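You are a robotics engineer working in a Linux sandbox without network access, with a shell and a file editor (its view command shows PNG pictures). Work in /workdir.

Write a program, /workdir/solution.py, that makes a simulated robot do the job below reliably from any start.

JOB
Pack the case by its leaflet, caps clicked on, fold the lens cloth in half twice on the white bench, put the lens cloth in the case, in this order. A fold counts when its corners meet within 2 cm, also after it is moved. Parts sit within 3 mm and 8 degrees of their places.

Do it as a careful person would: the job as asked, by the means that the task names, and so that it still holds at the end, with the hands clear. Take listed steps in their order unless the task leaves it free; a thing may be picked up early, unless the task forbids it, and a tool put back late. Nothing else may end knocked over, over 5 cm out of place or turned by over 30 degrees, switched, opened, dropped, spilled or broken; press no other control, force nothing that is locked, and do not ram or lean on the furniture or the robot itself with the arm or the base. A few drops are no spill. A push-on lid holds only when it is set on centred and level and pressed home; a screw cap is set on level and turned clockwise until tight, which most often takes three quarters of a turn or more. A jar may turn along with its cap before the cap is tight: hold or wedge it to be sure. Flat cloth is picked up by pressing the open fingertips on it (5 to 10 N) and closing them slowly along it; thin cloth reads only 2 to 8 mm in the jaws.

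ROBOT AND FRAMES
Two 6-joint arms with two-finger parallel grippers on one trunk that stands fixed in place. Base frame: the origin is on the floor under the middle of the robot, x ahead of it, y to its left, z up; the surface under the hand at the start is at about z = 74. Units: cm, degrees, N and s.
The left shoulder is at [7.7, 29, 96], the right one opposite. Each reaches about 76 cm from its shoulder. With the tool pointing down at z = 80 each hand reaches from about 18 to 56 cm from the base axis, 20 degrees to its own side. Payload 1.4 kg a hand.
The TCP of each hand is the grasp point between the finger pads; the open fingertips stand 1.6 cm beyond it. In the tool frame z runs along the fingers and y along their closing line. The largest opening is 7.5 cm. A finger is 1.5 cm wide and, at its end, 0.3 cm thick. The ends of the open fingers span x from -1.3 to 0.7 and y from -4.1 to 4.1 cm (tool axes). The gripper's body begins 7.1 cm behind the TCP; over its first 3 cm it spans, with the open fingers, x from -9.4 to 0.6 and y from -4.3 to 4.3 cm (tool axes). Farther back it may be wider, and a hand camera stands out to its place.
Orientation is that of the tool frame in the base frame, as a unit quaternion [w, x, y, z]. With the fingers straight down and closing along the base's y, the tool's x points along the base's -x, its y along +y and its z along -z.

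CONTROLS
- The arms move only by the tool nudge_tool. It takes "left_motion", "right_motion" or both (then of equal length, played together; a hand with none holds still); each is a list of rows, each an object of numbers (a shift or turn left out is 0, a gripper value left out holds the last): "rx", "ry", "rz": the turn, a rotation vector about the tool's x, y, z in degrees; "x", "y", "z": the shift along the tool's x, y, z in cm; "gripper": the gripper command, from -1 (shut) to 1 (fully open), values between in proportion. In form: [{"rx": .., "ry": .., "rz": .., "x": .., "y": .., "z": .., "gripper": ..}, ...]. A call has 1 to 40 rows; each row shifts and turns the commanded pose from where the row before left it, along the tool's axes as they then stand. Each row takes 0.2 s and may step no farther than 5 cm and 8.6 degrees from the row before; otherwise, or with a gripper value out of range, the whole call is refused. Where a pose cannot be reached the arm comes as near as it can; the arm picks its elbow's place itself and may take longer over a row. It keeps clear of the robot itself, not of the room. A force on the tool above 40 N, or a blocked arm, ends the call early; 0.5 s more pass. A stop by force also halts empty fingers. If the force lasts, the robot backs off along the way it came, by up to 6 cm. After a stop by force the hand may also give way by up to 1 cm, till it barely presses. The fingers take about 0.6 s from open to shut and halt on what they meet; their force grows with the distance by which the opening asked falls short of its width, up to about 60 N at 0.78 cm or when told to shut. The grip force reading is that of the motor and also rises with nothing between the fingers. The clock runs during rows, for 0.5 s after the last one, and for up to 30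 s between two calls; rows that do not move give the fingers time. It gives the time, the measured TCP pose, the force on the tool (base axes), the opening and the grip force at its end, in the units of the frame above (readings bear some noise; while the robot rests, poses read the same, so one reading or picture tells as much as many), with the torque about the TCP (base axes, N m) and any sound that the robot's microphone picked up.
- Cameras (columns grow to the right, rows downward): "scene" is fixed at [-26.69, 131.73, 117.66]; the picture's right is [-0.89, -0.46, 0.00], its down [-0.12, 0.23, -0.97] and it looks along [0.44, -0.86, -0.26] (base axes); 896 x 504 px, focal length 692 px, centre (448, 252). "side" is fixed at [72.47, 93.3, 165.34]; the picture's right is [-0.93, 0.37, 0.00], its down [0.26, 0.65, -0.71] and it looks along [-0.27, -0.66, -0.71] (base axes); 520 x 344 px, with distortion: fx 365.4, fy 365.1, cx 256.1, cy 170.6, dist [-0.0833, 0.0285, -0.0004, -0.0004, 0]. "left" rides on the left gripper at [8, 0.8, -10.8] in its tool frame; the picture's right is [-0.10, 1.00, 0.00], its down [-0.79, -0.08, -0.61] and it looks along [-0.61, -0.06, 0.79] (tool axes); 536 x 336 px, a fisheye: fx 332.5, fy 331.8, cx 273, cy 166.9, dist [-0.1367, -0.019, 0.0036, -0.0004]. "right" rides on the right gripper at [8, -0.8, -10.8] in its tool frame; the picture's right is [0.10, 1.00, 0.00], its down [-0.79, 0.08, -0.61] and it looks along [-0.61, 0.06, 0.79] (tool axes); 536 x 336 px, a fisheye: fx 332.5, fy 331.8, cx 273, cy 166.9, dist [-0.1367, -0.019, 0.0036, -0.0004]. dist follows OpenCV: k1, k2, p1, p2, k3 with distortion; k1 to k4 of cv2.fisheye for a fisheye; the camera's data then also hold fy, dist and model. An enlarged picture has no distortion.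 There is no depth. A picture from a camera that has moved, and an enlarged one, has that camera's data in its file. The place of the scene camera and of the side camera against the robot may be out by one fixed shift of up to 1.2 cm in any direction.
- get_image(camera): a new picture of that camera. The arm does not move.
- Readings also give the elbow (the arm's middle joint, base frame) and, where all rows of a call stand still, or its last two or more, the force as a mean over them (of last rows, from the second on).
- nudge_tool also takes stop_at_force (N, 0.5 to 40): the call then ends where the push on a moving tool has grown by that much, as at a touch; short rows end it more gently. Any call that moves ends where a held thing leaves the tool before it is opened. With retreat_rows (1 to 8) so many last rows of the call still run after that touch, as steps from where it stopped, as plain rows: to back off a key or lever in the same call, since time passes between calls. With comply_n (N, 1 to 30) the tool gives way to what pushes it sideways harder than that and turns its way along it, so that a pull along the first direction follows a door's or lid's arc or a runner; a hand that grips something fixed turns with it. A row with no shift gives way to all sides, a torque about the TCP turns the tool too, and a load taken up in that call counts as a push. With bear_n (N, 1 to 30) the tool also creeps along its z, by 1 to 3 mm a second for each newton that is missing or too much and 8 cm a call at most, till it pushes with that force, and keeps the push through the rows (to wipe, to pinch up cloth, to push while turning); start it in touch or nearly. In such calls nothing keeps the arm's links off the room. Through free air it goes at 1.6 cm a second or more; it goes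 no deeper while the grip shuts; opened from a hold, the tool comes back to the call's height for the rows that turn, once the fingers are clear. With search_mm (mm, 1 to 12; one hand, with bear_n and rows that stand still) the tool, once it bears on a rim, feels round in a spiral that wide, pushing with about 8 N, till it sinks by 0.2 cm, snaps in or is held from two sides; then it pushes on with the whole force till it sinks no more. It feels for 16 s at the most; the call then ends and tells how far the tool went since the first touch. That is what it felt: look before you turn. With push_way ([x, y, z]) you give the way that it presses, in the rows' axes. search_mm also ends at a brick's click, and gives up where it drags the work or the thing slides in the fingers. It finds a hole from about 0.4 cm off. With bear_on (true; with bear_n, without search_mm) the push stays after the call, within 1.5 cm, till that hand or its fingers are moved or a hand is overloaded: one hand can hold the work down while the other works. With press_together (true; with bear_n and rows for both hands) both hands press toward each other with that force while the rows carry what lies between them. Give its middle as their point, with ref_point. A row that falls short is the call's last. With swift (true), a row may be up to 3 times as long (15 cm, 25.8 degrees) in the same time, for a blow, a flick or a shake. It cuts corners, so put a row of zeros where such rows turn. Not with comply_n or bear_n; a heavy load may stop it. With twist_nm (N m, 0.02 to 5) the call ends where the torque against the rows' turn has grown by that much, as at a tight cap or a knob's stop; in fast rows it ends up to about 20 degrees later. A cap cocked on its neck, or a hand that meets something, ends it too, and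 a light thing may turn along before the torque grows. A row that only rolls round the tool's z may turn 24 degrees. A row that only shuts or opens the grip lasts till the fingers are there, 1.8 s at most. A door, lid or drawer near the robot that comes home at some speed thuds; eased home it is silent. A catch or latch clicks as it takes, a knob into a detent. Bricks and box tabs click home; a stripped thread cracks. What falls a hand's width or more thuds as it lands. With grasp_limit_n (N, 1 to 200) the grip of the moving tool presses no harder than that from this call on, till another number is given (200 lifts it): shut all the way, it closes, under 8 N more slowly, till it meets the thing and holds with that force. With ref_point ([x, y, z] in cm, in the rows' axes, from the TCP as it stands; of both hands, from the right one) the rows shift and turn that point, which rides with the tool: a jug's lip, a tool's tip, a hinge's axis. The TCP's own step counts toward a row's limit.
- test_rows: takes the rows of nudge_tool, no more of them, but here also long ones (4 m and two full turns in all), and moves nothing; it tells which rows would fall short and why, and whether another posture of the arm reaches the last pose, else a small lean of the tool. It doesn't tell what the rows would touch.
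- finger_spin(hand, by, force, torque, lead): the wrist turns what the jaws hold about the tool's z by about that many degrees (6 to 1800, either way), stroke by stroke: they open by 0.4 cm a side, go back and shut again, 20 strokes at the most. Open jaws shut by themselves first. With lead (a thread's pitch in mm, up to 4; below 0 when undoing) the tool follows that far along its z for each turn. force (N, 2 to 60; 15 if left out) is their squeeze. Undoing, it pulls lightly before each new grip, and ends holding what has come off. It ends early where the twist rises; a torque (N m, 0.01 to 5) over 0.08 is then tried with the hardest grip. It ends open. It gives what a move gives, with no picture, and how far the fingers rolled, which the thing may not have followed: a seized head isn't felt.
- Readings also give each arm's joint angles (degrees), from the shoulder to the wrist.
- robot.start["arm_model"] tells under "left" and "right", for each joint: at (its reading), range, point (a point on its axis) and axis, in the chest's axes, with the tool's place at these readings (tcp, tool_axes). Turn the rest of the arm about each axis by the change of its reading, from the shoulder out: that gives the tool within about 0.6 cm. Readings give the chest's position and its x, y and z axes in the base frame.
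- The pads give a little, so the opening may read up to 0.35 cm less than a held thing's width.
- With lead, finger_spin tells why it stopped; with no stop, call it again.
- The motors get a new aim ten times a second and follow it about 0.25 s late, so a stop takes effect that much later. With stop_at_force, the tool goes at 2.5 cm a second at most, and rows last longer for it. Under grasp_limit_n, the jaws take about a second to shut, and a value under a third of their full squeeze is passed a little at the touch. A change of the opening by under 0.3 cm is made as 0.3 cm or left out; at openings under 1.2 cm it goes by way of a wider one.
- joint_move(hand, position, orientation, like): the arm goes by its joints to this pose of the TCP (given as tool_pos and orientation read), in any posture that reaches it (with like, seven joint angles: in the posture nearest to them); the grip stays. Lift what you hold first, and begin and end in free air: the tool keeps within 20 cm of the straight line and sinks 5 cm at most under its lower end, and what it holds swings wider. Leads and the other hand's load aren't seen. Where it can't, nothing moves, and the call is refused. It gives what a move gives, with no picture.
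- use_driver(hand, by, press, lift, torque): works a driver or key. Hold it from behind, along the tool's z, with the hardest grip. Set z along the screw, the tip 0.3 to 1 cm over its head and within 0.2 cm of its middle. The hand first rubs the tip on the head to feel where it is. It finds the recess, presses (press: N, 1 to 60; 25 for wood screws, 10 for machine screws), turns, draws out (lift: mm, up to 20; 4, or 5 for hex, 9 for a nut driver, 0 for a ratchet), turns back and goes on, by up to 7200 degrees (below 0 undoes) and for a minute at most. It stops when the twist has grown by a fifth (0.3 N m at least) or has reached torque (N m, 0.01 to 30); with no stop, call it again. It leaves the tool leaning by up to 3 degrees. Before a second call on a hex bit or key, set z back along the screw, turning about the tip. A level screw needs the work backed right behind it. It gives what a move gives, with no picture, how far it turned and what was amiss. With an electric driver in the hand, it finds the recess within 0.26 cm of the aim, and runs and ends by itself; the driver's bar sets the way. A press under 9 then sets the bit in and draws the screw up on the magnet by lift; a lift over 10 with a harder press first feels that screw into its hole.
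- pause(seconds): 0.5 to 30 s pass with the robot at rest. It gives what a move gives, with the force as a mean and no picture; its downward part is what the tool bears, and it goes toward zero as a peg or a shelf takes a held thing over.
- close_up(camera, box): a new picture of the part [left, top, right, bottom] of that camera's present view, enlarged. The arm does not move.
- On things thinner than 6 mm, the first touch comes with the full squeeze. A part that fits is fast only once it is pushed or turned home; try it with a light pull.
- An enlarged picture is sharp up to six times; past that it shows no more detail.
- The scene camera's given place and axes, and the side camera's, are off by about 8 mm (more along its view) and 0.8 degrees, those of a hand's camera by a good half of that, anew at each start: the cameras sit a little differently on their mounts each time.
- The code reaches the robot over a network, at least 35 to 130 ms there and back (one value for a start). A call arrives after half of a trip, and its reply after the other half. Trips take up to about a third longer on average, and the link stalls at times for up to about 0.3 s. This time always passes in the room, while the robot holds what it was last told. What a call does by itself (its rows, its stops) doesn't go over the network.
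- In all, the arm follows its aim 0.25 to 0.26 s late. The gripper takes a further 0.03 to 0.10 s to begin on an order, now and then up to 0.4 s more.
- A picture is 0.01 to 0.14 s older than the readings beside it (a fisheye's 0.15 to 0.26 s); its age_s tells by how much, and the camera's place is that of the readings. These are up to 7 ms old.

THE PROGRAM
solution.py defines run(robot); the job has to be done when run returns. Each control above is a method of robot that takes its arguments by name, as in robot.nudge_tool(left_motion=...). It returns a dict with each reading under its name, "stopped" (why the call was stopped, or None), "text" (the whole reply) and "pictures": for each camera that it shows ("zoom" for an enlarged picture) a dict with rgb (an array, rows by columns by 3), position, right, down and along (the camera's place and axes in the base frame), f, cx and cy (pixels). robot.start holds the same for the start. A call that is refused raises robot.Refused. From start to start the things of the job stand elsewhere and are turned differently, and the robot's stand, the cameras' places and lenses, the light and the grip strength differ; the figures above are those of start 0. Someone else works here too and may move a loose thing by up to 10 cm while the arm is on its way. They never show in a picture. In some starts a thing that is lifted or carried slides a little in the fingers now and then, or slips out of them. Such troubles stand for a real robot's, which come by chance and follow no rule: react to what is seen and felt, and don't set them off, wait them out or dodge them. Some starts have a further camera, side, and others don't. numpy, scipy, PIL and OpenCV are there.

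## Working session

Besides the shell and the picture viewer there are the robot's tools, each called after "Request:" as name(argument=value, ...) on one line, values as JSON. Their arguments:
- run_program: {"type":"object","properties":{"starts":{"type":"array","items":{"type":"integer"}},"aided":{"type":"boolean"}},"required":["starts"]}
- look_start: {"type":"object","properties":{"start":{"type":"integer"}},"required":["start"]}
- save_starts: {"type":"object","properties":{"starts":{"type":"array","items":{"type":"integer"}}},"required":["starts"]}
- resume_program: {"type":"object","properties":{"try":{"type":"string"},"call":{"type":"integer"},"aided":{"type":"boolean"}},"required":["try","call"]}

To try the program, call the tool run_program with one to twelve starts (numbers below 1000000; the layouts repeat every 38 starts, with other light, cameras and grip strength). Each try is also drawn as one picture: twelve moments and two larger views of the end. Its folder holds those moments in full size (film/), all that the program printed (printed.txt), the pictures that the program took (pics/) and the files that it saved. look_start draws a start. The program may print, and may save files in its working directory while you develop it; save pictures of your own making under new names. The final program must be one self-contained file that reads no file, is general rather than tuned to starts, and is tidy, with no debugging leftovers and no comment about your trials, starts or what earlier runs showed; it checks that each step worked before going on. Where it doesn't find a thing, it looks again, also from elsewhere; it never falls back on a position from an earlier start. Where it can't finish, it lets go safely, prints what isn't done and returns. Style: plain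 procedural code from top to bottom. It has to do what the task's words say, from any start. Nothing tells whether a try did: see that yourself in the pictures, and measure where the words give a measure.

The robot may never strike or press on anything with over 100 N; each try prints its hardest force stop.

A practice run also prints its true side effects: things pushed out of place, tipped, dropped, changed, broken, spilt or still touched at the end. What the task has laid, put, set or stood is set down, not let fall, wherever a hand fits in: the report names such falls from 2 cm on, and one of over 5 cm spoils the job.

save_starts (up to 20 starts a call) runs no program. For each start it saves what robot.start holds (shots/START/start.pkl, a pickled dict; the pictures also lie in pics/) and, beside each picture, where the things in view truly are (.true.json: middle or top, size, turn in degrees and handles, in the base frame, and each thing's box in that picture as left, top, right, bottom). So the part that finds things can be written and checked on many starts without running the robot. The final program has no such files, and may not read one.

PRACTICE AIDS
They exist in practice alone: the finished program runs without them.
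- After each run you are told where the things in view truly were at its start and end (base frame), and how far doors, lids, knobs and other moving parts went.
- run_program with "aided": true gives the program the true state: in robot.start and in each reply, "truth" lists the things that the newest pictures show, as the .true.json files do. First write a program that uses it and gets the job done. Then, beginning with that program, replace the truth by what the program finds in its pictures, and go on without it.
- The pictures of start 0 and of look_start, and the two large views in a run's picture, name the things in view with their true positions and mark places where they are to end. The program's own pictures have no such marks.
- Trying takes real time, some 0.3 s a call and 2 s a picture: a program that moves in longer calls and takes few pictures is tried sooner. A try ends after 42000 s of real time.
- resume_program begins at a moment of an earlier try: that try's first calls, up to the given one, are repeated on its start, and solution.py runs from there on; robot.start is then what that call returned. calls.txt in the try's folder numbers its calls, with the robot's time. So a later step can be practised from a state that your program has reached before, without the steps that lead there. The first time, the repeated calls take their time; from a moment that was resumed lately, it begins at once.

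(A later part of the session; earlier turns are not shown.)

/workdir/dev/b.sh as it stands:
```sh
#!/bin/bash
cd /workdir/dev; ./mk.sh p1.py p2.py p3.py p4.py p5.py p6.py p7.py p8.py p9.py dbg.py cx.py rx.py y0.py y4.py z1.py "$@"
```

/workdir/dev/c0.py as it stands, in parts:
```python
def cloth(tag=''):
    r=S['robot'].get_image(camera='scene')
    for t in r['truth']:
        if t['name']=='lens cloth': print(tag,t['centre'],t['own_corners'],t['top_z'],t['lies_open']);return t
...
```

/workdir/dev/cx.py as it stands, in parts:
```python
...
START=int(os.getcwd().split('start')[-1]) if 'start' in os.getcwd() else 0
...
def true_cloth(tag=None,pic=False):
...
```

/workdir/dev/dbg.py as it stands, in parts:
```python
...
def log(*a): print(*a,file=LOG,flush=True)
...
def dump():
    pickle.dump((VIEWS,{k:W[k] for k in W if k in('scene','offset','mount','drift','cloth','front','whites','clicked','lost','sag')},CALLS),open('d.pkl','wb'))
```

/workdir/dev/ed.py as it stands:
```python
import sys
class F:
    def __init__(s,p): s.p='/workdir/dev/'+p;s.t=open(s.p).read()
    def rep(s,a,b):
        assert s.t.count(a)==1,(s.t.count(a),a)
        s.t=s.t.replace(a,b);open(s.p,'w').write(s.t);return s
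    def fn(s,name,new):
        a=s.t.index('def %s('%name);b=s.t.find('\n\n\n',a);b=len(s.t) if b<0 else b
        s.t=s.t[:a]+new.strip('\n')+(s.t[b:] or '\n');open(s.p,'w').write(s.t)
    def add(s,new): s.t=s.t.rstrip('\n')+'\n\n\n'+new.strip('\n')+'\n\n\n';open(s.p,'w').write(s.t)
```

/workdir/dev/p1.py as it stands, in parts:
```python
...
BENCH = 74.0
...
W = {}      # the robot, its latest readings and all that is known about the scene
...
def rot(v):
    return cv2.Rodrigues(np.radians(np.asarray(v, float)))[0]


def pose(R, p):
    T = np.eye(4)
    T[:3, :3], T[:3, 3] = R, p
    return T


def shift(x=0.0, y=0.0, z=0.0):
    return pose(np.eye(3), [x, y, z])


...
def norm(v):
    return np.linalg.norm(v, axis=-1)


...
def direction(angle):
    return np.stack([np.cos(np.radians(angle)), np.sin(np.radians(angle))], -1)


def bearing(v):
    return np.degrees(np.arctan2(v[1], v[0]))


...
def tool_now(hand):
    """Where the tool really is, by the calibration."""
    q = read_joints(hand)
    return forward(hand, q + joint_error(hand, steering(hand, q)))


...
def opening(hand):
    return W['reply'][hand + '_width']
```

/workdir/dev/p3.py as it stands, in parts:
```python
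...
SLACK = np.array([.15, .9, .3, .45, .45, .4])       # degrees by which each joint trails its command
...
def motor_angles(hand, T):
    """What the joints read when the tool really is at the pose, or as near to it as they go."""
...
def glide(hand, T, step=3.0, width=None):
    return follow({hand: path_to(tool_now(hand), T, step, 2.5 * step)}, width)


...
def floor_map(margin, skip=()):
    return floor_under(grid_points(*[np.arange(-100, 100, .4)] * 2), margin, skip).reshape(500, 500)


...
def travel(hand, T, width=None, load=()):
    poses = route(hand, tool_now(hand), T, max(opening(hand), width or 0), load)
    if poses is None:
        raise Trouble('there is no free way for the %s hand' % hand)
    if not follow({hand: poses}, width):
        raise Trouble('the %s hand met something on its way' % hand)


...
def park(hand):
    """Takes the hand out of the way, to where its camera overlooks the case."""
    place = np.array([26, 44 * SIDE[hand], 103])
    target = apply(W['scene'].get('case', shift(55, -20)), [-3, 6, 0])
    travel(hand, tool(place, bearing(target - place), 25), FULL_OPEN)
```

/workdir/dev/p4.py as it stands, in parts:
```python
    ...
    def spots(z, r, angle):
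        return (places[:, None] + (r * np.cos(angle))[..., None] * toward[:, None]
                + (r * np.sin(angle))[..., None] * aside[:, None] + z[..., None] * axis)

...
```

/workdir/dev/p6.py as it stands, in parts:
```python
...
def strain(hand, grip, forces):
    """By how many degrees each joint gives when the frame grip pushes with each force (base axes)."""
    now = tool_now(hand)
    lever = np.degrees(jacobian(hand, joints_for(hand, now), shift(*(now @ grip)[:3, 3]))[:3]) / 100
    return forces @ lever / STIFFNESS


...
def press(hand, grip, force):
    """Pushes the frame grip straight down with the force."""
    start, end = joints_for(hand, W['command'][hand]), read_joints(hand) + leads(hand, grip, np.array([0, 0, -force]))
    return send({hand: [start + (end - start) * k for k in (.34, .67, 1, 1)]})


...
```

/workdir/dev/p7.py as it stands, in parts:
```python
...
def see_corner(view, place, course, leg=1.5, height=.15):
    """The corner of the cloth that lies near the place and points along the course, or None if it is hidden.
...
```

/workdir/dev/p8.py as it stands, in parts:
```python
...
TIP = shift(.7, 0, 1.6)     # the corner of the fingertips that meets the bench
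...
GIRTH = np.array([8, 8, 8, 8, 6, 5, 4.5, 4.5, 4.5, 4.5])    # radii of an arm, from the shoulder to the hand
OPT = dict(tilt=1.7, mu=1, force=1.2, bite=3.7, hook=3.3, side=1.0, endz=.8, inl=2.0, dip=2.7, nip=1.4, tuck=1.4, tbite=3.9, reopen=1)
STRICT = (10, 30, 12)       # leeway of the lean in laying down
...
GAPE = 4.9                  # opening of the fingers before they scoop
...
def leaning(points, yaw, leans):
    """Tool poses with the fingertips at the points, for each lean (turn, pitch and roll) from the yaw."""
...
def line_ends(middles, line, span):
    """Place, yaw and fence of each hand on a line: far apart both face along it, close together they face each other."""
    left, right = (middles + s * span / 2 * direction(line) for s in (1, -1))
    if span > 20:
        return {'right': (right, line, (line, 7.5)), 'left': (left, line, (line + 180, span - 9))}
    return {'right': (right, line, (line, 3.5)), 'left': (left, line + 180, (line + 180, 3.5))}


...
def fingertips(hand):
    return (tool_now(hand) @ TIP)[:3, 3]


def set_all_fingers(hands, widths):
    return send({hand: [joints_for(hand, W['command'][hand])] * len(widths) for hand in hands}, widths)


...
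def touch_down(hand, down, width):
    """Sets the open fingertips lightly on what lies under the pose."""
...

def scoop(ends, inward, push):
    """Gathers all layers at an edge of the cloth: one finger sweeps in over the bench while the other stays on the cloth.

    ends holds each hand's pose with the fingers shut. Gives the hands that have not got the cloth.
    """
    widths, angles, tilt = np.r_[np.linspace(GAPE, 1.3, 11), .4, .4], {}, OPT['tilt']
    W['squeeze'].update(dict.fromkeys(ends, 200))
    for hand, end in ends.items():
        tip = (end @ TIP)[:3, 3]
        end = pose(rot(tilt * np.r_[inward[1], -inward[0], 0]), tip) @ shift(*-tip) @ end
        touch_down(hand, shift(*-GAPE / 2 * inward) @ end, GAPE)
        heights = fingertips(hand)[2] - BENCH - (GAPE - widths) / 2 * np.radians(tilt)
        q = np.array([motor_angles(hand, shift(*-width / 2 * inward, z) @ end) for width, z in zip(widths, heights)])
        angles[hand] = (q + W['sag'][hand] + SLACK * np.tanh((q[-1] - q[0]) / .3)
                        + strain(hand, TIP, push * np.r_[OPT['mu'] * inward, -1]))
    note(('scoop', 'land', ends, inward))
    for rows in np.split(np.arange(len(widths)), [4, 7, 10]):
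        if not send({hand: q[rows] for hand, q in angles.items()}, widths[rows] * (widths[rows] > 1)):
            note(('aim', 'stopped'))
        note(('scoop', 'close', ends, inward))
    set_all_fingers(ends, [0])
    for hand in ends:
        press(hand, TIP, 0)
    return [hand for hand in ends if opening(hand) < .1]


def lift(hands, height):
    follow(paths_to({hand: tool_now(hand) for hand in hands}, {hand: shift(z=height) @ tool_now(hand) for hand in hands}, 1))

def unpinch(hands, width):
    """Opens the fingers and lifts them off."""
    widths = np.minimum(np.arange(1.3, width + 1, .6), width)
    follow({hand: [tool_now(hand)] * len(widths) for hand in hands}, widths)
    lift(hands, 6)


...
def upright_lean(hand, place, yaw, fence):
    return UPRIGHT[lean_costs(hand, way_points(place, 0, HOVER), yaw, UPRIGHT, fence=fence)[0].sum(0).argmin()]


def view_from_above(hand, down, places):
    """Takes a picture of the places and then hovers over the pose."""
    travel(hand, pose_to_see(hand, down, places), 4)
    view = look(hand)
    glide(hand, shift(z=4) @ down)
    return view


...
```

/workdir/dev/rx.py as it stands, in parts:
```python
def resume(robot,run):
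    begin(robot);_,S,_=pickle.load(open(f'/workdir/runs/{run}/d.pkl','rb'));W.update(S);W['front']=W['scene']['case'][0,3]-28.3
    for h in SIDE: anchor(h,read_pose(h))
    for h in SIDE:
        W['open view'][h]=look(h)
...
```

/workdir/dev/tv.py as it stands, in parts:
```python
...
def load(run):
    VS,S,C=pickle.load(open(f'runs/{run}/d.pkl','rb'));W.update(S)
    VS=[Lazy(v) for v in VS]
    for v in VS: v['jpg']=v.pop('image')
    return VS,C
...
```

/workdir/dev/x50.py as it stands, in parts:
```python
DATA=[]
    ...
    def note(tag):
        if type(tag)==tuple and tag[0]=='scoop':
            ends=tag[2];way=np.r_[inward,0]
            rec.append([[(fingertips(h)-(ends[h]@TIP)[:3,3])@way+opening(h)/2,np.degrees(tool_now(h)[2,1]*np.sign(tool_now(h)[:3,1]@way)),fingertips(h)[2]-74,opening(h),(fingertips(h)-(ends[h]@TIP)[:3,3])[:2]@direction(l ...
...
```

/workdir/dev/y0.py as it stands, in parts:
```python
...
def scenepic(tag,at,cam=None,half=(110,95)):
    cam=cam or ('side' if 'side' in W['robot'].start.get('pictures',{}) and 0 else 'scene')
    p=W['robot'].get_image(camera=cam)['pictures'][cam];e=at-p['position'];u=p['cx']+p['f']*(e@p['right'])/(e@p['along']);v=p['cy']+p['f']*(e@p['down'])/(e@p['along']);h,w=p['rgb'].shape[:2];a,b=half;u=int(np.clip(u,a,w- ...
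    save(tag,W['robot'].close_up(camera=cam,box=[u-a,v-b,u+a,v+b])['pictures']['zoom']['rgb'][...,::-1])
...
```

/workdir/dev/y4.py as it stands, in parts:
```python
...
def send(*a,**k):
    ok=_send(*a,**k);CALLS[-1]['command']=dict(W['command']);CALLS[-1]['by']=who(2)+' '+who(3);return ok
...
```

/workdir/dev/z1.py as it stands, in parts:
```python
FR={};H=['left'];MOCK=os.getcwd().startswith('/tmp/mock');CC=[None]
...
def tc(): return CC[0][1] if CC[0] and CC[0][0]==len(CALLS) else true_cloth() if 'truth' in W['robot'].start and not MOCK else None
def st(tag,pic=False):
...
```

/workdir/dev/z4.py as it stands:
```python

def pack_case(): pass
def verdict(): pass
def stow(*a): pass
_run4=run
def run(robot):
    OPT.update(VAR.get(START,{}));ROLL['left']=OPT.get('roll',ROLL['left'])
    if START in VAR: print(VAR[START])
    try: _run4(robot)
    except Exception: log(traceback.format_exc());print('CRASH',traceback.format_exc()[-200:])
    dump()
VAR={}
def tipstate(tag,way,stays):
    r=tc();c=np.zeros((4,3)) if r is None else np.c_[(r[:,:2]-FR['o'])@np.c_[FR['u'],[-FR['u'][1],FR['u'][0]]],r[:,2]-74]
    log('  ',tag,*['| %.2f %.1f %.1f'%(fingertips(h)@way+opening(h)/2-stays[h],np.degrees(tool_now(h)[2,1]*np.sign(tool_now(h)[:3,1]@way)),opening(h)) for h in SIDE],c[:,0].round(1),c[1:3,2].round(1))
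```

Request:
run_program(starts=[1034,1072,1110,1148,1186,1224], aided=true)

```text
start 1034: the program ran to its end; ended at 242 s after 170 calls; force stops 0; side effects: none; picture: runs/088_start1034/film.png
truly, at the start (base frame, cm): polish tin middle [41.2, -10.8, 75.6], turned -3.0 degrees; eye loupe middle [34.8, -17.7, 75.8], turned 104.0 degrees; lens brush middle [42.3, -1.6, 77.8], turned 65.0 degrees; dust blower middle [47.3, -39.2, 78.6], turned 63.0 degrees; swab tube middle [33.3, -25.2, 77.5], turned -130.0 degrees; lens cleaner middle [42.4, -24.7, 78.1], turned -38.0 degrees; cleaner cap middle [41.7, 9.1, 75.3], turned -91.0 degrees; swab cap middle [32.6, 3.0, 74.7], turned 162.0 degrees; polish cap middle [43.9, -18.2, 74.6], turned 85.0 degrees; lens cloth middle [54.9, 33.3, 74.0], its own corners [[37.9, 45.0, 74.1], [43.0, 17.3, 74.1], [71.0, 22.0, 74.1], [65.9, 49.7, 74.1]], 100% lying open; white bench top [64.0, 8.5, 74.0], turned -90.0 degrees; case top [58.0, -15.9, 74.5], turned -90.0 degrees; blue case middle [58.0, -9.5, 75.2], turned -90.0 degrees
truly, at the end (base frame, cm): polish tin middle [41.2, -10.8, 75.6], turned -3.0 degrees; eye loupe middle [34.8, -17.7, 75.8], turned 104.0 degrees; lens brush middle [42.3, -1.6, 77.8], turned 65.0 degrees; dust blower middle [47.3, -39.2, 78.6], turned 63.0 degrees; swab tube middle [33.3, -25.2, 77.5], turned -130.0 degrees; lens cleaner middle [42.4, -24.7, 78.1], turned -38.0 degrees; cleaner cap middle [41.7, 9.1, 75.3], turned -91.0 degrees; swab cap middle [32.6, 3.0, 74.7], turned 162.0 degrees; polish cap middle [43.9, -18.2, 74.6], turned 85.0 degrees; lens cloth middle [54.9, 33.3, 74.0], its own corners [[37.9, 45.0, 74.1], [43.0, 17.3, 74.1],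 [71.0, 22.0, 74.1], [65.9, 49.7, 74.1]], 100% lying open; white bench top [64.0, 8.5, 74.0], turned -90.0 degrees; case top [58.0, -15.9, 74.5], turned -90.0 degrees; blue case middle [58.0, -9.5, 75.2], turned -90.0 degrees

start 1072: the program ran to its end; ended at 247 s after 165 calls; force stops 0; side effects: none; picture: runs/088_start1072/film.png
truly, at the start (base frame, cm): polish tin middle [41.1, -10.8, 75.6], turned -3.0 degrees; eye loupe middle [34.8, -17.7, 75.8], turned 104.0 degrees; lens brush middle [42.3, -1.6, 77.8], turned 65.0 degrees; dust blower middle [47.3, -39.2, 78.6], turned 63.0 degrees; swab tube middle [33.3, -25.3, 77.5], turned -130.0 degrees; lens cleaner middle [42.4, -24.7, 78.1], turned -38.0 degrees; cleaner cap middle [41.7, 9.1, 75.3], turned -91.0 degrees; swab cap middle [32.6, 3.0, 74.7], turned 162.0 degrees; polish cap middle [43.9, -18.2, 74.6], turned 85.0 degrees; lens cloth middle [54.9, 33.3, 74.0], its own corners [[37.9, 45.0, 74.1], [43.1, 17.3, 74.1], [71.0, 22.0, 74.1], [65.9, 49.7, 74.1]], 100% lying open; white bench top [64.0, 8.5, 74.0], turned -90.0 degrees; case top [58.0, -15.9, 74.5], turned -90.0 degrees; blue case middle [58.0, -9.5, 75.2], turned -90.0 degrees
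truly, at the end (base frame, cm): polish tin middle [41.1, -10.8, 75.6], turned -3.0 degrees; eye loupe middle [34.8, -17.7, 75.8], turned 104.0 degrees; lens brush middle [42.3, -1.6, 77.8], turned 65.0 degrees; dust blower middle [47.3, -39.2, 78.6], turned 63.0 degrees; swab tube middle [33.3, -25.3, 77.5], turned -130.0 degrees; lens cleaner middle [42.4, -24.7, 78.1], turned -38.0 degrees; cleaner cap middle [41.7, 9.1, 75.3], turned -91.0 degrees; swab cap middle [32.6, 3.0, 74.7], turned 162.0 degrees; polish cap middle [43.9, -18.2, 74.6], turned 85.0 degrees; lens cloth middle [54.9, 33.3, 74.0], its own corners [[37.9, 45.0, 74.1], [43.1, 17.3, 74.1], [71.0, 22.0, 74.1], [65.9, 49.7, 74.1]], 100% lying open; white bench top [64.0, 8.5, 74.0], turned -90.0 degrees; case top [58.0, -15.9, 74.5], turned -90.0 degrees; blue case middle [58.0, -9.5, 75.2], turned -90.0 degrees

start 1110: the program ran to its end; ended at 255 s after 169 calls; force stops 0; side effects: none; picture: runs/088_start1110/film.png
truly, at the start (base frame, cm): polish tin middle [41.1, -10.8, 75.6], turned -3.0 degrees; eye loupe middle [34.8, -17.7, 75.8], turned 104.0 degrees; lens brush middle [42.3, -1.6, 77.8], turned 65.0 degrees; dust blower middle [47.3, -39.2, 78.6], turned 63.0 degrees; swab tube middle [33.3, -25.3, 77.5], turned -130.0 degrees; lens cleaner middle [42.4, -24.7, 78.1], turned -38.0 degrees; cleaner cap middle [41.7, 9.1, 75.3], turned -91.0 degrees; swab cap middle [32.6, 3.0, 74.7], turned 162.0 degrees; polish cap middle [43.9, -18.2, 74.6], turned 85.0 degrees; lens cloth middle [54.9, 33.3, 74.0], its own corners [[37.9, 45.0, 74.1], [43.1, 17.3, 74.1], [71.0, 22.0, 74.1], [65.9, 49.7, 74.1]], 100% lying open; white bench top [64.0, 8.5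, 74.0], turned -90.0 degrees; case top [58.0, -15.9, 74.5], turned -90.0 degrees; blue case middle [58.0, -9.5, 75.2], turned -90.0 degrees
truly, at the end (base frame, cm): polish tin middle [41.1, -10.8, 75.6], turned -3.0 degrees; eye loupe middle [34.8, -17.7, 75.8], turned 104.0 degrees; lens brush middle [42.3, -1.6, 77.8], turned 65.0 degrees; dust blower middle [47.3, -39.2, 78.6], turned 63.0 degrees; swab tube middle [33.3, -25.3, 77.5], turned -130.0 degrees; lens cleaner middle [42.4, -24.7, 78.1], turned -38.0 degrees; cleaner cap middle [41.7, 9.1, 75.3], turned -91.0 degrees; swab cap middle [32.6, 3.0, 74.7], turned 162.0 degrees; polish cap middle [43.9, -18.2, 74.6], turned 85.0 degrees; lens cloth middle [54.9, 33.3, 74.0], its own corners [[37.9, 45.0, 74.1], [43.1, 17.3, 74.1], [71.0, 22.0, 74.1], [65.9, 49.7, 74.1]], 100% lying open; white bench top [64.0, 8.5, 74.0], turned -90.0 degrees; case top [58.0, -15.9, 74.5], turned -90.0 degrees; blue case middle [58.0, -9.5, 75.2], turned -90.0 degrees

start 1148: the program ran to its end; ended at 253 s after 170 calls; force stops 0; side effects: none; picture: runs/088_start1148/film.png
truly, at the start (base frame, cm): polish tin middle [41.1, -10.8, 75.6], turned -3.0 degrees; eye loupe middle [34.8, -17.7, 75.8], turned 104.0 degrees; lens brush middle [42.3, -1.6, 77.8], turned 65.0 degrees; dust blower middle [47.3, -39.2, 78.6], turned 63.0 degrees; swab tube middle [33.3, -25.3, 77.5], turned -130.0 degrees; lens cleaner middle [42.4, -24.7, 78.1], turned -38.0 degrees; cleaner cap middle [41.7, 9.1, 75.3], turned -91.0 degrees; swab cap middle [32.6, 3.0, 74.7], turned 162.0 degrees; polish cap middle [43.9, -18.2, 74.6], turned 85.0 degrees; lens cloth middle [54.9, 33.3, 74.0], its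 own corners [[37.9, 45.0, 74.1], [43.1, 17.3, 74.1], [71.0, 22.0, 74.1], [65.9, 49.7, 74.1]], 100% lying open; white bench top [64.0, 8.5, 74.0], turned -90.0 degrees; case top [58.0, -15.9, 74.5], turned -90.0 degrees; blue case middle [58.0, -9.5, 75.2], turned -90.0 degrees
truly, at the end (base frame, cm): polish tin middle [41.1, -10.8, 75.6], turned -3.0 degrees; eye loupe middle [34.8, -17.7, 75.8], turned 104.0 degrees; lens brush middle [42.3, -1.6, 77.8], turned 65.0 degrees; dust blower middle [47.3, -39.2, 78.6], turned 63.0 degrees; swab tube middle [33.3, -25.3, 77.5], turned -130.0 degrees; lens cleaner middle [42.4, -24.7, 78.1], turned -38.0 degrees; cleaner cap middle [41.7, 9.1, 75.3], turned -91.0 degrees; swab cap middle [32.6, 3.0, 74.7], turned 162.0 degrees; polish cap middle [43.9, -18.2, 74.6], turned 85.0 degrees; lens cloth middle [54.9, 33.3, 74.0], its own corners [[37.9, 45.0, 74.1], [43.1, 17.3, 74.1], [71.0, 22.0, 74.1], [65.9, 49.7, 74.1]], 100% lying open; white bench top [64.0, 8.5, 74.0], turned -90.0 degrees; case top [58.0, -15.9, 74.5], turned -90.0 degrees; blue case middle [58.0, -9.5, 75.2], turned -90.0 degrees

start 1186: the program ran to its end; ended at 275 s after 179 calls; force stops 0; side effects: none; picture: runs/088_start1186/film.png
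truly, at the start (base frame, cm): polish tin middle [41.2, -10.8, 75.6], turned -3.0 degrees; eye loupe middle [34.8, -17.7, 75.8], turned 104.0 degrees; lens brush middle [42.3, -1.6, 77.8], turned 65.0 degrees; dust blower middle [47.3, -39.2, 78.6], turned 63.0 degrees; swab tube middle [33.3, -25.2, 77.5], turned -130.0 degrees; lens cleaner middle [42.4, -24.7, 78.1], turned -38.0 degrees; cleaner cap middle [41.7, 9.1, 75.3], turned -91.0 degrees; swab cap middle [32.6, 3.0, 74.7], turned 162.0 degrees; polish cap middle [43.9, -18.2, 74.6], turned 85.0 degrees; lens cloth middle [54.9, 33.3, 74.0], its own corners [[37.9, 45.0, 74.1], [43.0, 17.3, 74.1], [71.0, 22.0, 74.1], [65.9, 49.7, 74.1]], 100% lying open; white bench top [64.0, 8.5, 74.0], turned -90.0 degrees; case top [58.0, -15.9, 74.5], turned -90.0 degrees; blue case middle [58.0, -9.5, 75.2], turned -90.0 degrees
truly, at the end (base frame, cm): polish tin middle [41.2, -10.8, 75.6], turned -3.0 degrees; eye loupe middle [34.8, -17.7, 75.8], turned 104.0 degrees; lens brush middle [42.3, -1.6, 77.8], turned 65.0 degrees; dust blower middle [47.3, -39.2, 78.6], turned 63.0 degrees; swab tube middle [33.3, -25.2, 77.5], turned -130.0 degrees; lens cleaner middle [42.4, -24.7, 78.1], turned -38.0 degrees; cleaner cap middle [41.7, 9.1, 75.3], turned -91.0 degrees; swab cap middle [32.6, 3.0, 74.7], turned 162.0 degrees; polish cap middle [43.9, -18.2, 74.6], turned 85.0 degrees; lens cloth middle [54.9, 33.3, 74.0], its own corners [[37.9, 45.0, 74.1], [43.0, 17.3, 74.1], [71.0, 22.0, 74.1], [65.9, 49.7, 74.1]], 100% lying open; white bench top [64.0, 8.5, 74.0], turned -90.0 degrees; case top [58.0, -15.9, 74.5], turned -90.0 degrees; blue case middle [58.0, -9.5, 75.2], turned -90.0 degrees

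start 1224: the program ran to its end; ended at 263 s after 187 calls; force stops 0; side effects: none; picture: runs/088_start1224/film.png
truly, at the start (base frame, cm): polish tin middle [41.1, -10.8, 75.6], turned -3.0 degrees; eye loupe middle [34.8, -17.7, 75.8], turned 104.0 degrees; lens brush middle [42.3, -1.6, 77.8], turned 65.0 degrees; dust blower middle [47.3, -39.2, 78.6], turned 63.0 degrees; swab tube middle [33.3, -25.3, 77.5], turned -130.0 degrees; lens cleaner middle [42.4, -24.7, 78.1], turned -38.0 degrees; cleaner cap middle [41.7, 9.1, 75.3], turned -91.0 degrees; swab cap middle [32.6, 3.0, 74.7], turned 162.0 degrees; polish cap middle [43.9, -18.2, 74.6], turned 85.0 degrees; lens cloth middle [54.9, 33.3, 74.0], its own corners [[37.9, 45.0, 74.1], [43.1, 17.3, 74.1], [71.0, 22.0, 74.1], [65.9, 49.7, 74.1]], 100% lying open; white bench top [64.0, 8.5, 74.0], turned -90.0 degrees; case top [58.0, -15.9, 74.5], turned -90.0 degrees; blue case middle [58.0, -9.5, 75.2], turned -90.0 degrees
truly, at the end (base frame, cm): polish tin middle [41.1, -10.8, 75.6], turned -3.0 degrees; eye loupe middle [34.8, -17.7, 75.8], turned 104.0 degrees; lens brush middle [42.3, -1.6, 77.8], turned 65.0 degrees; dust blower middle [47.3, -39.2, 78.6], turned 63.0 degrees; swab tube middle [33.3, -25.3, 77.5], turned -130.0 degrees; lens cleaner middle [42.4, -24.7, 78.1], turned -38.0 degrees; cleaner cap middle [41.7, 9.1, 75.3], turned -91.0 degrees; swab cap middle [32.6, 3.0, 74.7], turned 162.0 degrees; polish cap middle [43.9, -18.2, 74.6], turned 85.0 degrees; lens cloth middle [54.9, 33.3, 74.0], its own corners [[37.9, 45.0, 74.1], [43.1, 17.3, 74.1], [71.0, 22.0, 74.1], [65.9, 49.7, 74.1]], 100% lying open; white bench top [64.0, 8.5,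 74.0], turned -90.0 degrees; case top [58.0, -15.9, 74.5], turned -90.0 degrees; blue case middle [58.0, -9.5, 75.2], turned -90.0 degrees
```

```bash
cd /workdir; cat > dev/sw.py <<'E'
import pickle,glob,sys,numpy as np
np.set_printoptions(precision=1,suppress=True,linewidth=200)
D=[pickle.load(open(f,'rb')) for f in sorted(glob.glob('runs/%s_*/sw.pkl'%sys.argv[1]))]
for i in range(len(D[0])):
    A=np.array([d[i][-1] for d in D])
    for h in (0,1):
        a=A[:,:,h]
        print(D[0][i][:-1],'LR'[h],'land',a[:,0,:3].mean(0),'pos',a[:,2,0],'end',a[:,-1,0].mean().round(1),'roll',a[:,2,1],'dz',((a[:,1:,2]-a[:,:1,2]).mean(0)*100).round().astype(int),((a[:,3,2]-a[:,0,2])*100).round().astype(int))
E
python3 dev/sw.py 088 | dev/sq 200
```

```text
(1.2, 1) L land [-.2 1.3 -.2] pos [-1.3 -.2 .1 -1. .6 -1.] end -.7 roll [-.9 .9 2.2 -.6 3.1 -.5] dz [-3 -5 -6 -10] [-6 -9 2 -10 -2 -8]
(1.2, 1) R land [-. 1.5 .1] pos [-.3 -.4 -.7 -.2 -.5 -.4] end -1.1 roll [.9 1.2 .4 1.2 .7 1.] dz [-4 -10 -12 -14] [-11 -9 -11 -13 -11 -15]
(0.5, 1) L land [-. 1.5 -.2] pos [-.9 -1.1 -1. -.1 -.2 -.9] end -.9 roll [-. -.7 -.7 1.3 1.3 -.6] dz [-6 -6 -7 -9] [-8 -6 -10 0 -9 -9]
(0.5, 1) R land [. 1.6 .1] pos [-.9 -.3 -.7 -.3 -.4 -.2] end -.9 roll [.1 1.3 .4 1.4 1.1 1.3] dz [-3 -6 -8 -12] [-4 -6 -11 -10 -5 -9]
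(2, 1) L land [-. 1.5 -.2] pos [.7 .7 .5 .8 .1 .6] end .5 roll [3.1 3.1 3. 3.2 1.8 2.8] dz [1 -3 -2 -10] [-5 -7 0 -5 9 -7]
(2, 1) R land [. 1.6 .1] pos [-.5 -.3 -.1 . -.3 -.5] end -.9 roll [1.1 1.6 1.5 1.8 1.5 .7] dz [-6 -9 -12 -15] [-9 -11 -13 -13 -13 -12]
(0, 1) L land [. 1.4 -.2] pos [-.4 -.7 -.4 -.4 -.5 -.5] end -.9 roll [.7 .2 .3 .6 .6 .2] dz [-4 -5 -9 -9] [-11 -9 -11 -8 -7 -8]
(0, 1) R land [.1 1.7 .1] pos [-.8 -.4 -.2 -.5 -.4 -.2] end -.7 roll [.7 1.5 1.7 1.5 1.3 1.6] dz [-2 -4 -6 -10] [-8 -5 -4 -6 -5 -9]
(1.2, .5) L land [.1 1.6 -.2] pos [-.6 -.6 -1.2 -.9 -.2 -.9] end -1.4 roll [. .3 -1. -.6 1. -.8] dz [-4 -9 -9 -11] [-11 -6 -11 -10 -6 -11]
(1.2, .5) R land [.1 1.6 .1] pos [-1. -.7 -.7 -.5 -.8 -.6] end -1.5 roll [.5 1.2 .8 .7 .7 .9] dz [-5 -8 -12 -14] [-12 -18 -7 -11 -13 -12]
(1.2, 1.6) L land [. 1.5 -.2] pos [1.3 .2 -.3 1.1 1.5 -.2] end 1.1 roll [3.9 2. .6 3.9 4.8 .9] dz [4 1 -3 -3] [0 -11 -11 -1 11 -8]
(1.2, 1.6) R land [-.1 1.5 .] pos [.3 -.1 .1 .2 -.1 -.1] end -.5 roll [2. 1.9 2.2 1.5 1.6 1.6] dz [-2 -6 -9 -13] [-6 -11 -9 -5 -11 -12]
(0.5, 2.5) L land [.2 1.6 -.2] pos [1. -.3 .3 .6 1. .3] end .5 roll [3.2 1.4 2.3 2.6 3.9 2.] dz [1 2 -3 -4] [0 -9 -1 -2 1 -7]
(0.5, 2.5) R land [-. 1.7 .1] pos [-.4 .5 . .4 .2 .] end .0 roll [1.5 2.2 2.3 2.5 2.2 1.9] dz [1 -3 -3 -9] [-9 4 -1 -10 -5 1]
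(2, 1.5) L land [.1 1.5 -.2] pos [2.4 .8 2.4 .6 2.2 2.1] end 2.2 roll [6.6 3.6 6.2 2.9 6.5 5.8] dz [11 8 8 7] [9 -6 9 4 16 19]
(2, 1.5) R land [-. 1.7 .1] pos [.2 .5 .3 .8 .3 .6] end .2 roll [1.9 2.6 2.1 2.8 2.1 3.1] dz [-5 -7 -10 -15] [-11 -12 -12 -6 -10 -12]
(1.2, 1) L land [.1 1.5 -.2] pos [-.7 -.1 -.7 -.2 -.1 .6] end .2 roll [.5 1.4 -.5 1.3 1. 2.7] dz [-3 -6 -5 -6] [-10 -4 -2 -8 -1 -5]
(1.2, 1) R land [. 1.8 .1] pos [-.9 -.2 -.7 -.3 -.4 -.2] end -.7 roll [.6 1.9 1.5 1.3 1.3 1.5] dz [-6 -9 -12 -15] [-9 -11 -9 -13 -19 -11]
```

```bash
cd /workdir/dev; cat z3.py rx.py x40.py; sed -n 7,12p y0.py; grep -h "STAGE STRIP" ../runs/087_*/log.txt | ./sq; sed -n 80,88p ../runs/087_start1034/calls.txt | cut -c1-100; head -12 cx.py
```

```text
import re
def at(u,v,z=0): return np.r_[FR['o']+u*FR['u']+v*FR['v'],BENCH+z]
def setup(robot,run):
    resume(robot,run);W['floor']=floor_map(1.5);W['active']='left';a=float(re.search(r'\no \[.*\] (\S+)',open(f'/workdir/runs/{run}/log.txt').read())[1])
    c=true_cloth()[:,:2];FR.update(u=direction(a),v=direction(a+90),o=c[3],a=a);st('begin',1)
def post(u,v,z,yaw,pitch): return leaning(at(u,v,z),FR['a']+yaw,np.array([0,pitch,0.]))[0]
def down_at(hand,u,v,yaw,pitch,w,z=-.3):
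    travel(hand,post(u,v,4,yaw,pitch),w);glide(hand,post(u,v,.8,yaw,pitch),1);settle(hand,post(u,v,.8,yaw,pitch),within=(.3,.3,.3,.7,.7,3));glide(hand,post(u,v,z,yaw,pitch),.4)
def up(hand,z=5): glide(hand,shift(z=z)@tool_now(hand),1)
def resume(robot,run):
    begin(robot);_,S,_=pickle.load(open(f'/workdir/runs/{run}/d.pkl','rb'));W.update(S);W['front']=W['scene']['case'][0,3]-28.3
    for h in SIDE: anchor(h,read_pose(h))
    for h in SIDE:
        W['open view'][h]=look(h)
def state(tag,hands=SIDE,pic=False):
    true_cloth(tag,pic);log('   tips',*[fingertips(h) for h in hands],*[opening(h) for h in hands],*[np.array(W['reply'][h+'_wrist_force']) for h in hands])

def run(robot):
    setup(robot,'077_start%d'%START);hand='left'
    try:
        for pin in (0,1):
            c=true_cloth()[:,:2];FR['o']=c[3]
            if pin: down_at('right',-11,-11,90,20,3);bear_down('right',6);st('pin')
            down_at(hand,-5,5,-90,10,4);st('down')
            for d in (2,1,0,-1):
                glide(hand,post(-5,d+1.5,-.3,-90,10),.4);st('push%d'%d)
            zoom('p',7,0)
            glide(hand,post(-5,5,.5,-90,10),.5);st('back');up(hand)
        up('right');st('free',1)
    except Exception: log(traceback.format_exc())
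def scenepic(tag,at,cam=None,half=(110,95)):
    cam=cam or ('side' if 'side' in W['robot'].start.get('pictures',{}) and 0 else 'scene')
    p=W['robot'].get_image(camera=cam)['pictures'][cam];e=at-p['position'];u=p['cx']+p['f']*(e@p['right'])/(e@p['along']);v=p['cy']+p['f']*(e@p['down'])/(e@p['along']);h,w=p['rgb'].shape[:2];a,b=half;u=int(np.clip(u,a,w-a));v=int(np.clip(v,b,h-b))
    save(tag,W['robot'].close_up(camera=cam,box=[u-a,v-b,u+a,v+b])['pictures']['zoom']['rgb'][...,::-1])
def zoom(tag,r=7,back=2,hand=None):
    hand=hand or H[0];v=look(hand);z=close_look(v,apply(tool_now(hand),[back,0,1.0]),r);save(tag,(z['image']*z['white']).clip(0,255).astype(np.uint8)[...,::-1])
STAGE STRIP call 72 177.3 301 (array([41.66, 19.28]), 108.24585342407227, 14.2493896484375, 28.401288986206055)
STAGE STRIP call 86 209.2 320 (array([42.37, 25.32]), 100.8640604019165, 14.508915901184082, 28.4737548828125)
STAGE STRIP call 83 204.0 299 (array([45.73, 23.06]), 89.4437484741211, 14.407065391540527, 28.428251266479492)
STAGE STRIP call 73 171.3 296 (array([47.16, 14.69]), 79.24202728271484, 14.486884117126465, 27.911714553833008)
STAGE STRIP call 74 173.7 285 (array([47.08, 16.55]), 77.71167755126953, 14.110383033752441, 28.587745666503906)
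STAGE STRIP call 74 178.7 301 (array([47.24, 12.48]), 76.9208755493164, 14.45278263092041, 28.448726654052734)
STAGE STRIP call 73 172.5 315 (array([41.69, 19.16]), 109.29004669189453, 14.165199279785156, 28.157901763916016)
STAGE STRIP call 84 205.2 292 (array([45.62, 23.08]), 89.34893798828125, 13.899639129638672, 28.64300537109375)
80 182.7 s nudge_tool
81 190.4 s nudge_tool
82 195.3 s nudge_tool
83 195.3 s get_image
84 204.0 s nudge_tool
85 204.0 s get_image
86 204.2 s get_image
87 204.2 s get_image
88 208.4 s nudge_tool
import glob
START=int(os.getcwd().split('start')[-1]) if 'start' in os.getcwd() else 0
def save(tag,im): cv2.imwrite(f'z{len(glob.glob("z*.png")):02d}_{tag}.png',im)
def true_cloth(tag=None,pic=False):
    r=W['robot'].get_image(camera='scene');t=[t for t in r.get('truth',[]) if t['name']=='lens cloth']
    if not t: return None
    c=np.array(t[0]['own_corners'])
    if tag: log(tag,c.round(1).tolist(),'open',t[0]['lies_open'],'top',t[0]['top_z'],'gaps',np.array([norm(c[i]-c[i-1]) for i in range(4)]).round(1))
    if pic:
        p=r['pictures']['scene'];e=np.r_[c.mean(0)[:2],79]-p['position'];u=p['cx']+p['f']*(e@p['right'])/(e@p['along']);v=p['cy']+p['f']*(e@p['down'])/(e@p['along']);u=int(np.clip(u,130,766));v=int(np.clip(v,80,424))
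        save(tag,W['robot'].close_up(camera='scene',box=[u-130,v-80,u+130,v+80])['pictures']['zoom']['rgb'][...,::-1])
    return c
```

```bash
cd /workdir/dev; python3 - <<'E'
from ed import *
f=F('p8.py')
f.fn('scoop','''
def scoop(ends, inward, push):
    """Gathers all layers at an edge of the cloth: one finger sweeps in over the bench while the other stays on the cloth.

    ends holds each hand's pose with the fingers shut. Gives the hands that have not got the cloth.
    """
    widths, angles = np.r_[np.linspace(GAPE, 1.3, 11), .4, .4], {}
    tilts = np.minimum(np.degrees(.2 / widths) + OPT['clear'], OPT['tilt'])
    rises = widths / 2 * np.radians(tilts)
    W['squeeze'].update(dict.fromkeys(ends, 200))
    for hand, end in ends.items():
        tip = (end @ TIP)[:3, 3]
        poses = [pose(rot(tilt * np.r_[inward[1], -inward[0], 0]), tip + np.r_[-width / 2 * inward, rise - rises[0]])
                 @ shift(*-tip) @ end for width, tilt, rise in zip(widths, tilts, rises)]
        touch_down(hand, poses[0], GAPE)
        q = np.array([motor_angles(hand, shift(z=fingertips(hand)[2] - BENCH) @ T) for T in poses])
        angles[hand] = (q + W['sag'][hand] + SLACK * np.tanh((q[-1] - q[0]) / .3)
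                        + strain(hand, TIP, np.r_[OPT['lat'] * inward, -push]))
    note(('scoop', 'land', ends, inward))
    for rows in np.split(np.arange(len(widths)), [4, 7, 10]):
        if not send({hand: q[rows] for hand, q in angles.items()}, widths[rows] * (widths[rows] > 1)):
            note(('aim', 'stopped'))
        note(('scoop', 'close', ends, inward))
    set_all_fingers(ends, [0])
    for hand in ends:
        press(hand, TIP, 0)
    return [hand for hand in ends if opening(hand) < .1]
''')
f.rep("OPT = dict(tilt=1.7, mu=1, force=1.2,","OPT = dict(tilt=4.5, clear=1, lat=.7, force=.3,")
E
cat > z5.py <<'E'

def at(u,v,z=0): return np.r_[FR['o']+u*FR['u']+v*FR['v'],BENCH+z]
def setup(robot,run):
    resume(robot,run);W['floor']=floor_map(1.5);W['active']='left'
    c=true_cloth()[:,:2];a=bearing(c[0]+c[3]-c[1]-c[2]);FR.update(u=direction(a),v=direction(a+90),o=c[2],a=a);st('begin')
    return at(14.3,-7.05)[:2],a+90,14.1,28.4
def post(u,v,z,yaw,pitch,roll=0): return leaning(at(u,v,z),FR['a']+yaw,np.array([0,pitch,roll*1.]))[0]
def up(hand,z=5): glide(hand,shift(z=z)@tool_now(hand),1)
def pic(tag,u=4,v=-6,z=3,cam='scene',half=(65,42)): st(tag);scenepic(tag,at(u,v,z),cam,half)
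def run(robot):
    try: trial(setup(robot,'087_start%d'%START))
    except Exception: log(traceback.format_exc())
E
cat > x51.py <<'E'

def trial(piece):
    park('left')
    end=post(3.9,-13,0,90,35);travel('right',shift(*-2.5*FR['u'],4)@end,4)
    scoop({'right':end},FR['u'],.3);pic('shut')
    for z in (2,2,3,3):
        up('right',z);pic('up')
    up('right',-9.5);pic('down')
E
./b.sh z5.py x51.py
```

```text
(no output)
```

Request:
resume_program(try="087_start1034", call=85, aided=true)

```text
start 1034: the program ran to its end; ended at 238 s after 35 calls; force stops 0; side effects: ck cloth is still touched; picture: runs/089_start1034/film.png
truly, at the start (base frame, cm): polish tin middle [41.2, -10.8, 75.6], turned -3.0 degrees; eye loupe middle [34.8, -17.7, 75.8], turned 104.0 degrees; lens brush middle [42.3, -1.6, 77.8], turned 65.0 degrees; dust blower middle [47.3, -39.2, 78.6], turned 63.0 degrees; swab tube middle [33.3, -25.2, 77.5], turned -130.0 degrees; lens cleaner middle [42.4, -24.7, 78.1], turned -38.0 degrees; cleaner cap middle [41.7, 9.1, 75.3], turned -91.0 degrees; swab cap middle [32.6, 3.0, 74.7], turned 162.0 degrees; polish cap middle [43.9, -18.2, 74.6], turned 85.0 degrees; lens cloth middle [54.9, 33.3, 74.0], its own corners [[37.9, 45.0, 74.1], [43.0, 17.3, 74.1], [71.0, 22.0, 74.1], [65.9, 49.7, 74.1]], 100% lying open; white bench top [64.0, 8.5, 74.0], turned -90.0 degrees; case top [58.0, -15.9, 74.5], turned -90.0 degrees; blue case middle [58.0, -9.5, 75.2], turned -90.0 degrees
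truly, at the end (base frame, cm): polish tin middle [41.2, -10.8, 75.6], turned -3.0 degrees; eye loupe middle [34.8, -17.7, 75.8], turned 104.0 degrees; lens brush middle [42.3, -1.6, 77.8], turned 65.0 degrees; dust blower middle [47.3, -39.2, 78.6], turned 63.0 degrees; swab tube middle [33.3, -25.2, 77.5], turned -130.0 degrees; lens cleaner middle [42.4, -24.7, 78.1], turned -38.0 degrees; cleaner cap middle [41.7, 9.1, 75.3], turned -91.0 degrees; swab cap middle [32.6, 3.0, 74.7], turned 162.0 degrees; polish cap middle [43.9, -18.2, 74.6], turned 85.0 degrees; lens cloth middle [45.3, 21.5, 74.3], its own corners [[58.8, 29.3, 74.2], [31.2, 25.5, 74.2], [30.5, 26.1, 74.1], [58.2, 29.4, 74.1]], 49% lying open; white bench top [64.0, 8.5, 74.0], turned -90.0 degrees; case top [58.0, -15.9, 74.5], turned -90.0 degrees; blue case middle [58.0, -9.5, 75.2], turned -90.0 degrees
```

```bash
cd /workdir/dev; ./zs 125 320
```

```text
begin u [28.9 .7 . 28.2] v [-.1 -.1 . .] z [.2 .2 .1 .1] max 28.9 w 7.51 7.45 [14.8 -2.2 16.2] 4
 land | -.1 3.0 4.9 [28.9 .7 . 28.2] [.2 .1]
 close | -.4 3.1 3.8 [28.9 .7 . 28.2] [.2 .1]
 close | -.5 4.0 2.7 [28.9 .7 . 28.2] [.2 .1]
 close | -.3 4.6 1.5 [28.9 .9 .2 28.2] [.2 .1]
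 close | -.1 4.9 .2 [29. .8 .2 28.3] [.2 .1]
shut u [29. .8 .2 28.3] v [-.1 -.7 -.6 .1] z [.2 .2 .1 .1] max 28.8 w 7.51 .2 [-3.6 16.7 27.1] 16
up u [29. .8 .2 28.3] v [-.1 -.8 -.7 .1] z [.2 .2 .1 .1] max 28.8 w 7.51 .2 [-3.6 16.7 27.1] 17
up u [28.9 .7 .1 28.2] v [.1 -1.3 -1.1 .1] z [.2 .2 .1 .1] max 28.8 w 7.51 .2 [-3.6 16.7 27.1] 18
up u [28.2 .2 -.4 27.6] v [.2 -2.9 -2.3 .3] z [.2 .2 .1 .1] max 28.8 w 7.51 .2 [-3.6 16.7 27.1] 19
up u [26.7 -.9 -1.7 26.1] v [.3 -5.4 -4.1 .3] z [.2 .6 .2 .1] max 28.8 w 7.51 .2 [-3.6 16.7 27.1] 20
down u [26.8 -.7 -1.4 26.2] v [.2 -4.2 -3.6 .3] z [.2 .2 .1 .1] max 28.5 w 7.51 .2 [-3.6 16.7 27.1] 21
```

View /workdir/v/a.png

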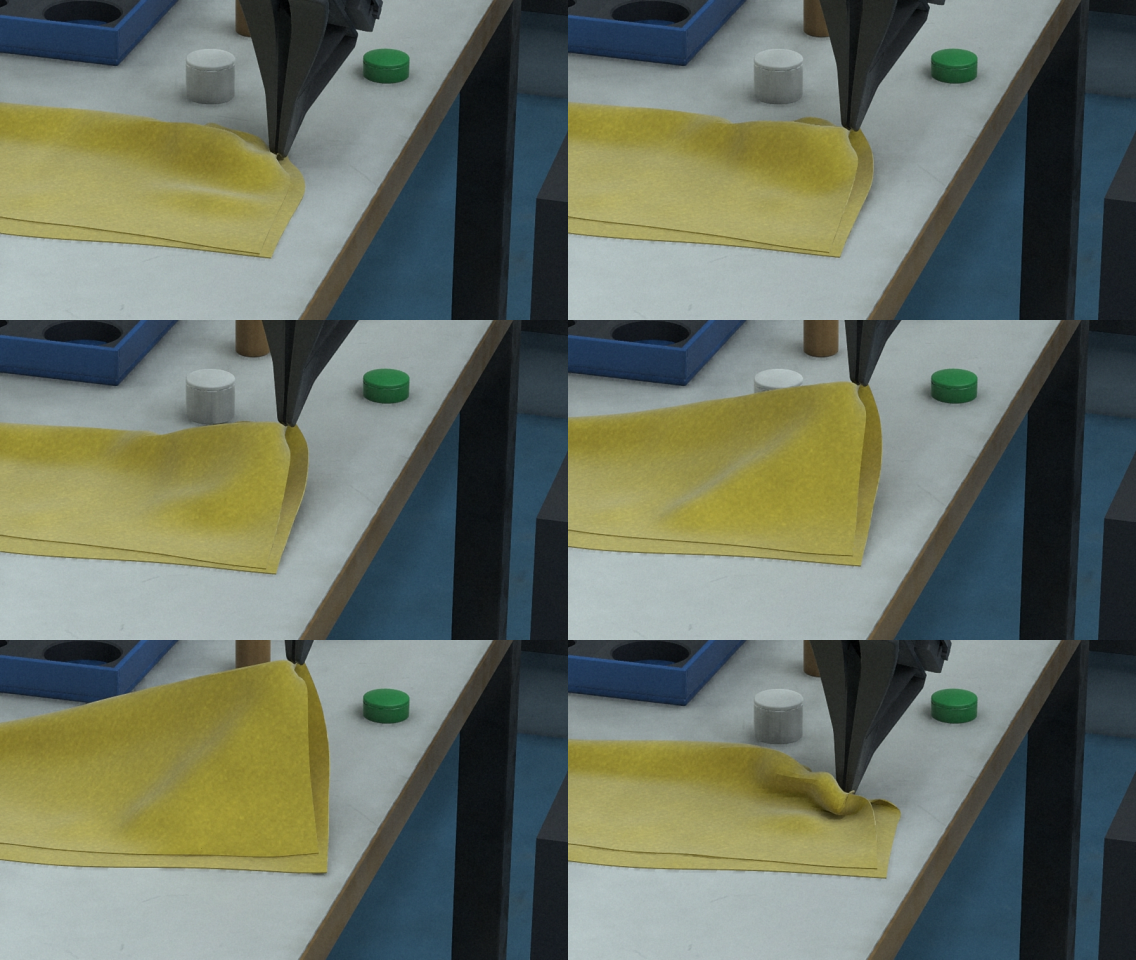

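```bash
cd /workdir/dev; cat > x52.py <<'E'

VARS=[dict(force=.3,lat=.7,clear=1,tilt=4.5),dict(force=.3,lat=.7,clear=0,tilt=3.5),dict(force=1.5,lat=1.5,clear=.5,tilt=3.5),dict(force=3,lat=2.5,clear=-1,tilt=2),dict(force=.5,lat=.5,clear=2.5,tilt=7)]
def uvz():
    r=tc()
    return np.array([(28,0,0),(0,0,0),(0,0,0),(28,0,0.)]) if r is None else np.c_[(r[:,:2]-FR['o'])@np.c_[FR['u'],[-FR['u'][1],FR['u'][0]]],r[:,2]-74]
def fold_second(piece):
    global note
    _,line,width,_=piece;axes=direction(line+np.array([-90,0]));rec=[];DATA=[]
    FR.setdefault('o',spots(piece,-1,1));FR.setdefault('u',axes[0])
    def note(tag):
        if type(tag)==tuple and tag[0]=='scoop' and 'left' in tag[2]:
            ends=tag[2];way=np.r_[axes[0],0];h='left'
            rec.append(np.r_[(fingertips(h)-(ends[h]@TIP)[:3,3])@way+opening(h)/2,np.degrees(tool_now(h)[2,1]*np.sign(tool_now(h)[:3,1]@way)),fingertips(h)[2]-74,opening(h),uvz().ravel()])
    park('left');leans={};yaws={}
    middle,span=spots(piece,-1,0)+[3.7,-.45]@axes,width-3.1
    for hand,(place,yaw,fence) in line_ends(middle,line,span).items():
        leans[hand]=upright_lean(hand,place-2.5*axes[0],yaw,fence);yaws[hand]=yaw
        if hand=='right':
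            end=leaning(np.r_[place,BENCH],yaw,leans[hand])[0];travel(hand,shift(*-2.5*axes[0],4)@end,4)
            OPT.update(lat=3.5,clear=0,tilt=2.5);scoop({hand:end},axes[0],3.5);log('right',opening('right'))
    corner=spots(piece,-1,1)
    for k in range(10):
        i=(k+START)%len(VARS);OPT.update(VARS[i]);rec=[];c=uvz()
        corner=FR['o']+np.array([c[1:3,0].min(),c[1:3,1].max()])@np.array([FR['u'],[-FR['u'][1],FR['u'][0]]])
        end=leaning(np.r_[corner+[3.7,-2]@axes,BENCH],yaws['left'],leans['left'])[0]
        seen=see_corner(view_from_above('left',shift(*-2.5*axes[0])@end,[corner]),corner,line+45)
        if seen is not None: end=shift(*seen-corner)@end
        scoop({'left':end},axes[0],OPT['force']);glide('left',shift(z=4)@end,1);glide('left',shift(*-1.5*axes[0],5)@end,1);c1=uvz()
        DATA.append((i,np.array(rec),c1,opening('left')));pickle.dump(DATA,open('sw.pkl','wb'))
        glide('left',shift(*-.5*axes[0],.5)@end,1);unpinch(['left'],4)
        for b,z in (-1.5,1),(-1.5,-.1),(7,-.1),(7,5): glide('left',shift(*-b*axes[0],z)@end,1,1.5)
    raise SystemExit
def run(robot,_r=run):
    try: _r(robot)
    except SystemExit: dump()
E
./b.sh z4.py x52.py; timeout 500 python3 mock.py 8; tail -3 /tmp/mock/log.txt
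cat > sw2.py <<'E'
import pickle,glob,sys,numpy as np
from stg import f
R=[]
for p in sorted(glob.glob('/workdir/runs/%s_*/sw.pkl'%sys.argv[1])):
    for k,(i,a,c1,w) in enumerate(pickle.load(open(p,'rb'))):
        c=a[:,4:].reshape(-1,4,3);d=(c[-1,0]-c[-1,3])-(c[0,0]-c[0,3])
        R.append((i,p.split('start')[1][:4],k,'n '+f(*(c[0,1]-c[0,2])[:2]),'pos '+f(*a[[1,2,4],0]),'roll %.1f %.1f %.1f'%tuple(a[1:4,1]),'slid '+f(c[-1,3,0]-c[0,3,0]),'far '+f(*d[:2]),'z %.1f %.1f'%tuple(c1[1:3,2]),'w',w,'OK' if min(c1[1:3,2])>2.5 and norm(d[:2])<.8 else '--'))
for r in sorted(R): print(*r)
E
```

```text
Not done: folding the cloth, putting the cloth in the case, as the cloth does not get folded.
MOCK 8 done 50 calls 114 s sim 67 s real
cost look at the cloth 251.9
  TROUBLE Trouble: there is no way to look at the cloth
  TROUBLE Trouble: the cloth does not get folded
```

```bash
cd /workdir/dev; timeout 500 python3 mock.py 23; tail -3 /tmp/mock/log.txt | ./sq
```

```text
MOCK 23 done 242 calls 414 s sim 55 s real
fold [47.18 11.32] -10 [. 35. .] [. 15. .]
STAGE STRIP call 61 124.4000000000009 43 (array([48., 16.]), 80.0, 14.100001335144043, 28.200000762939453)
right .2
```

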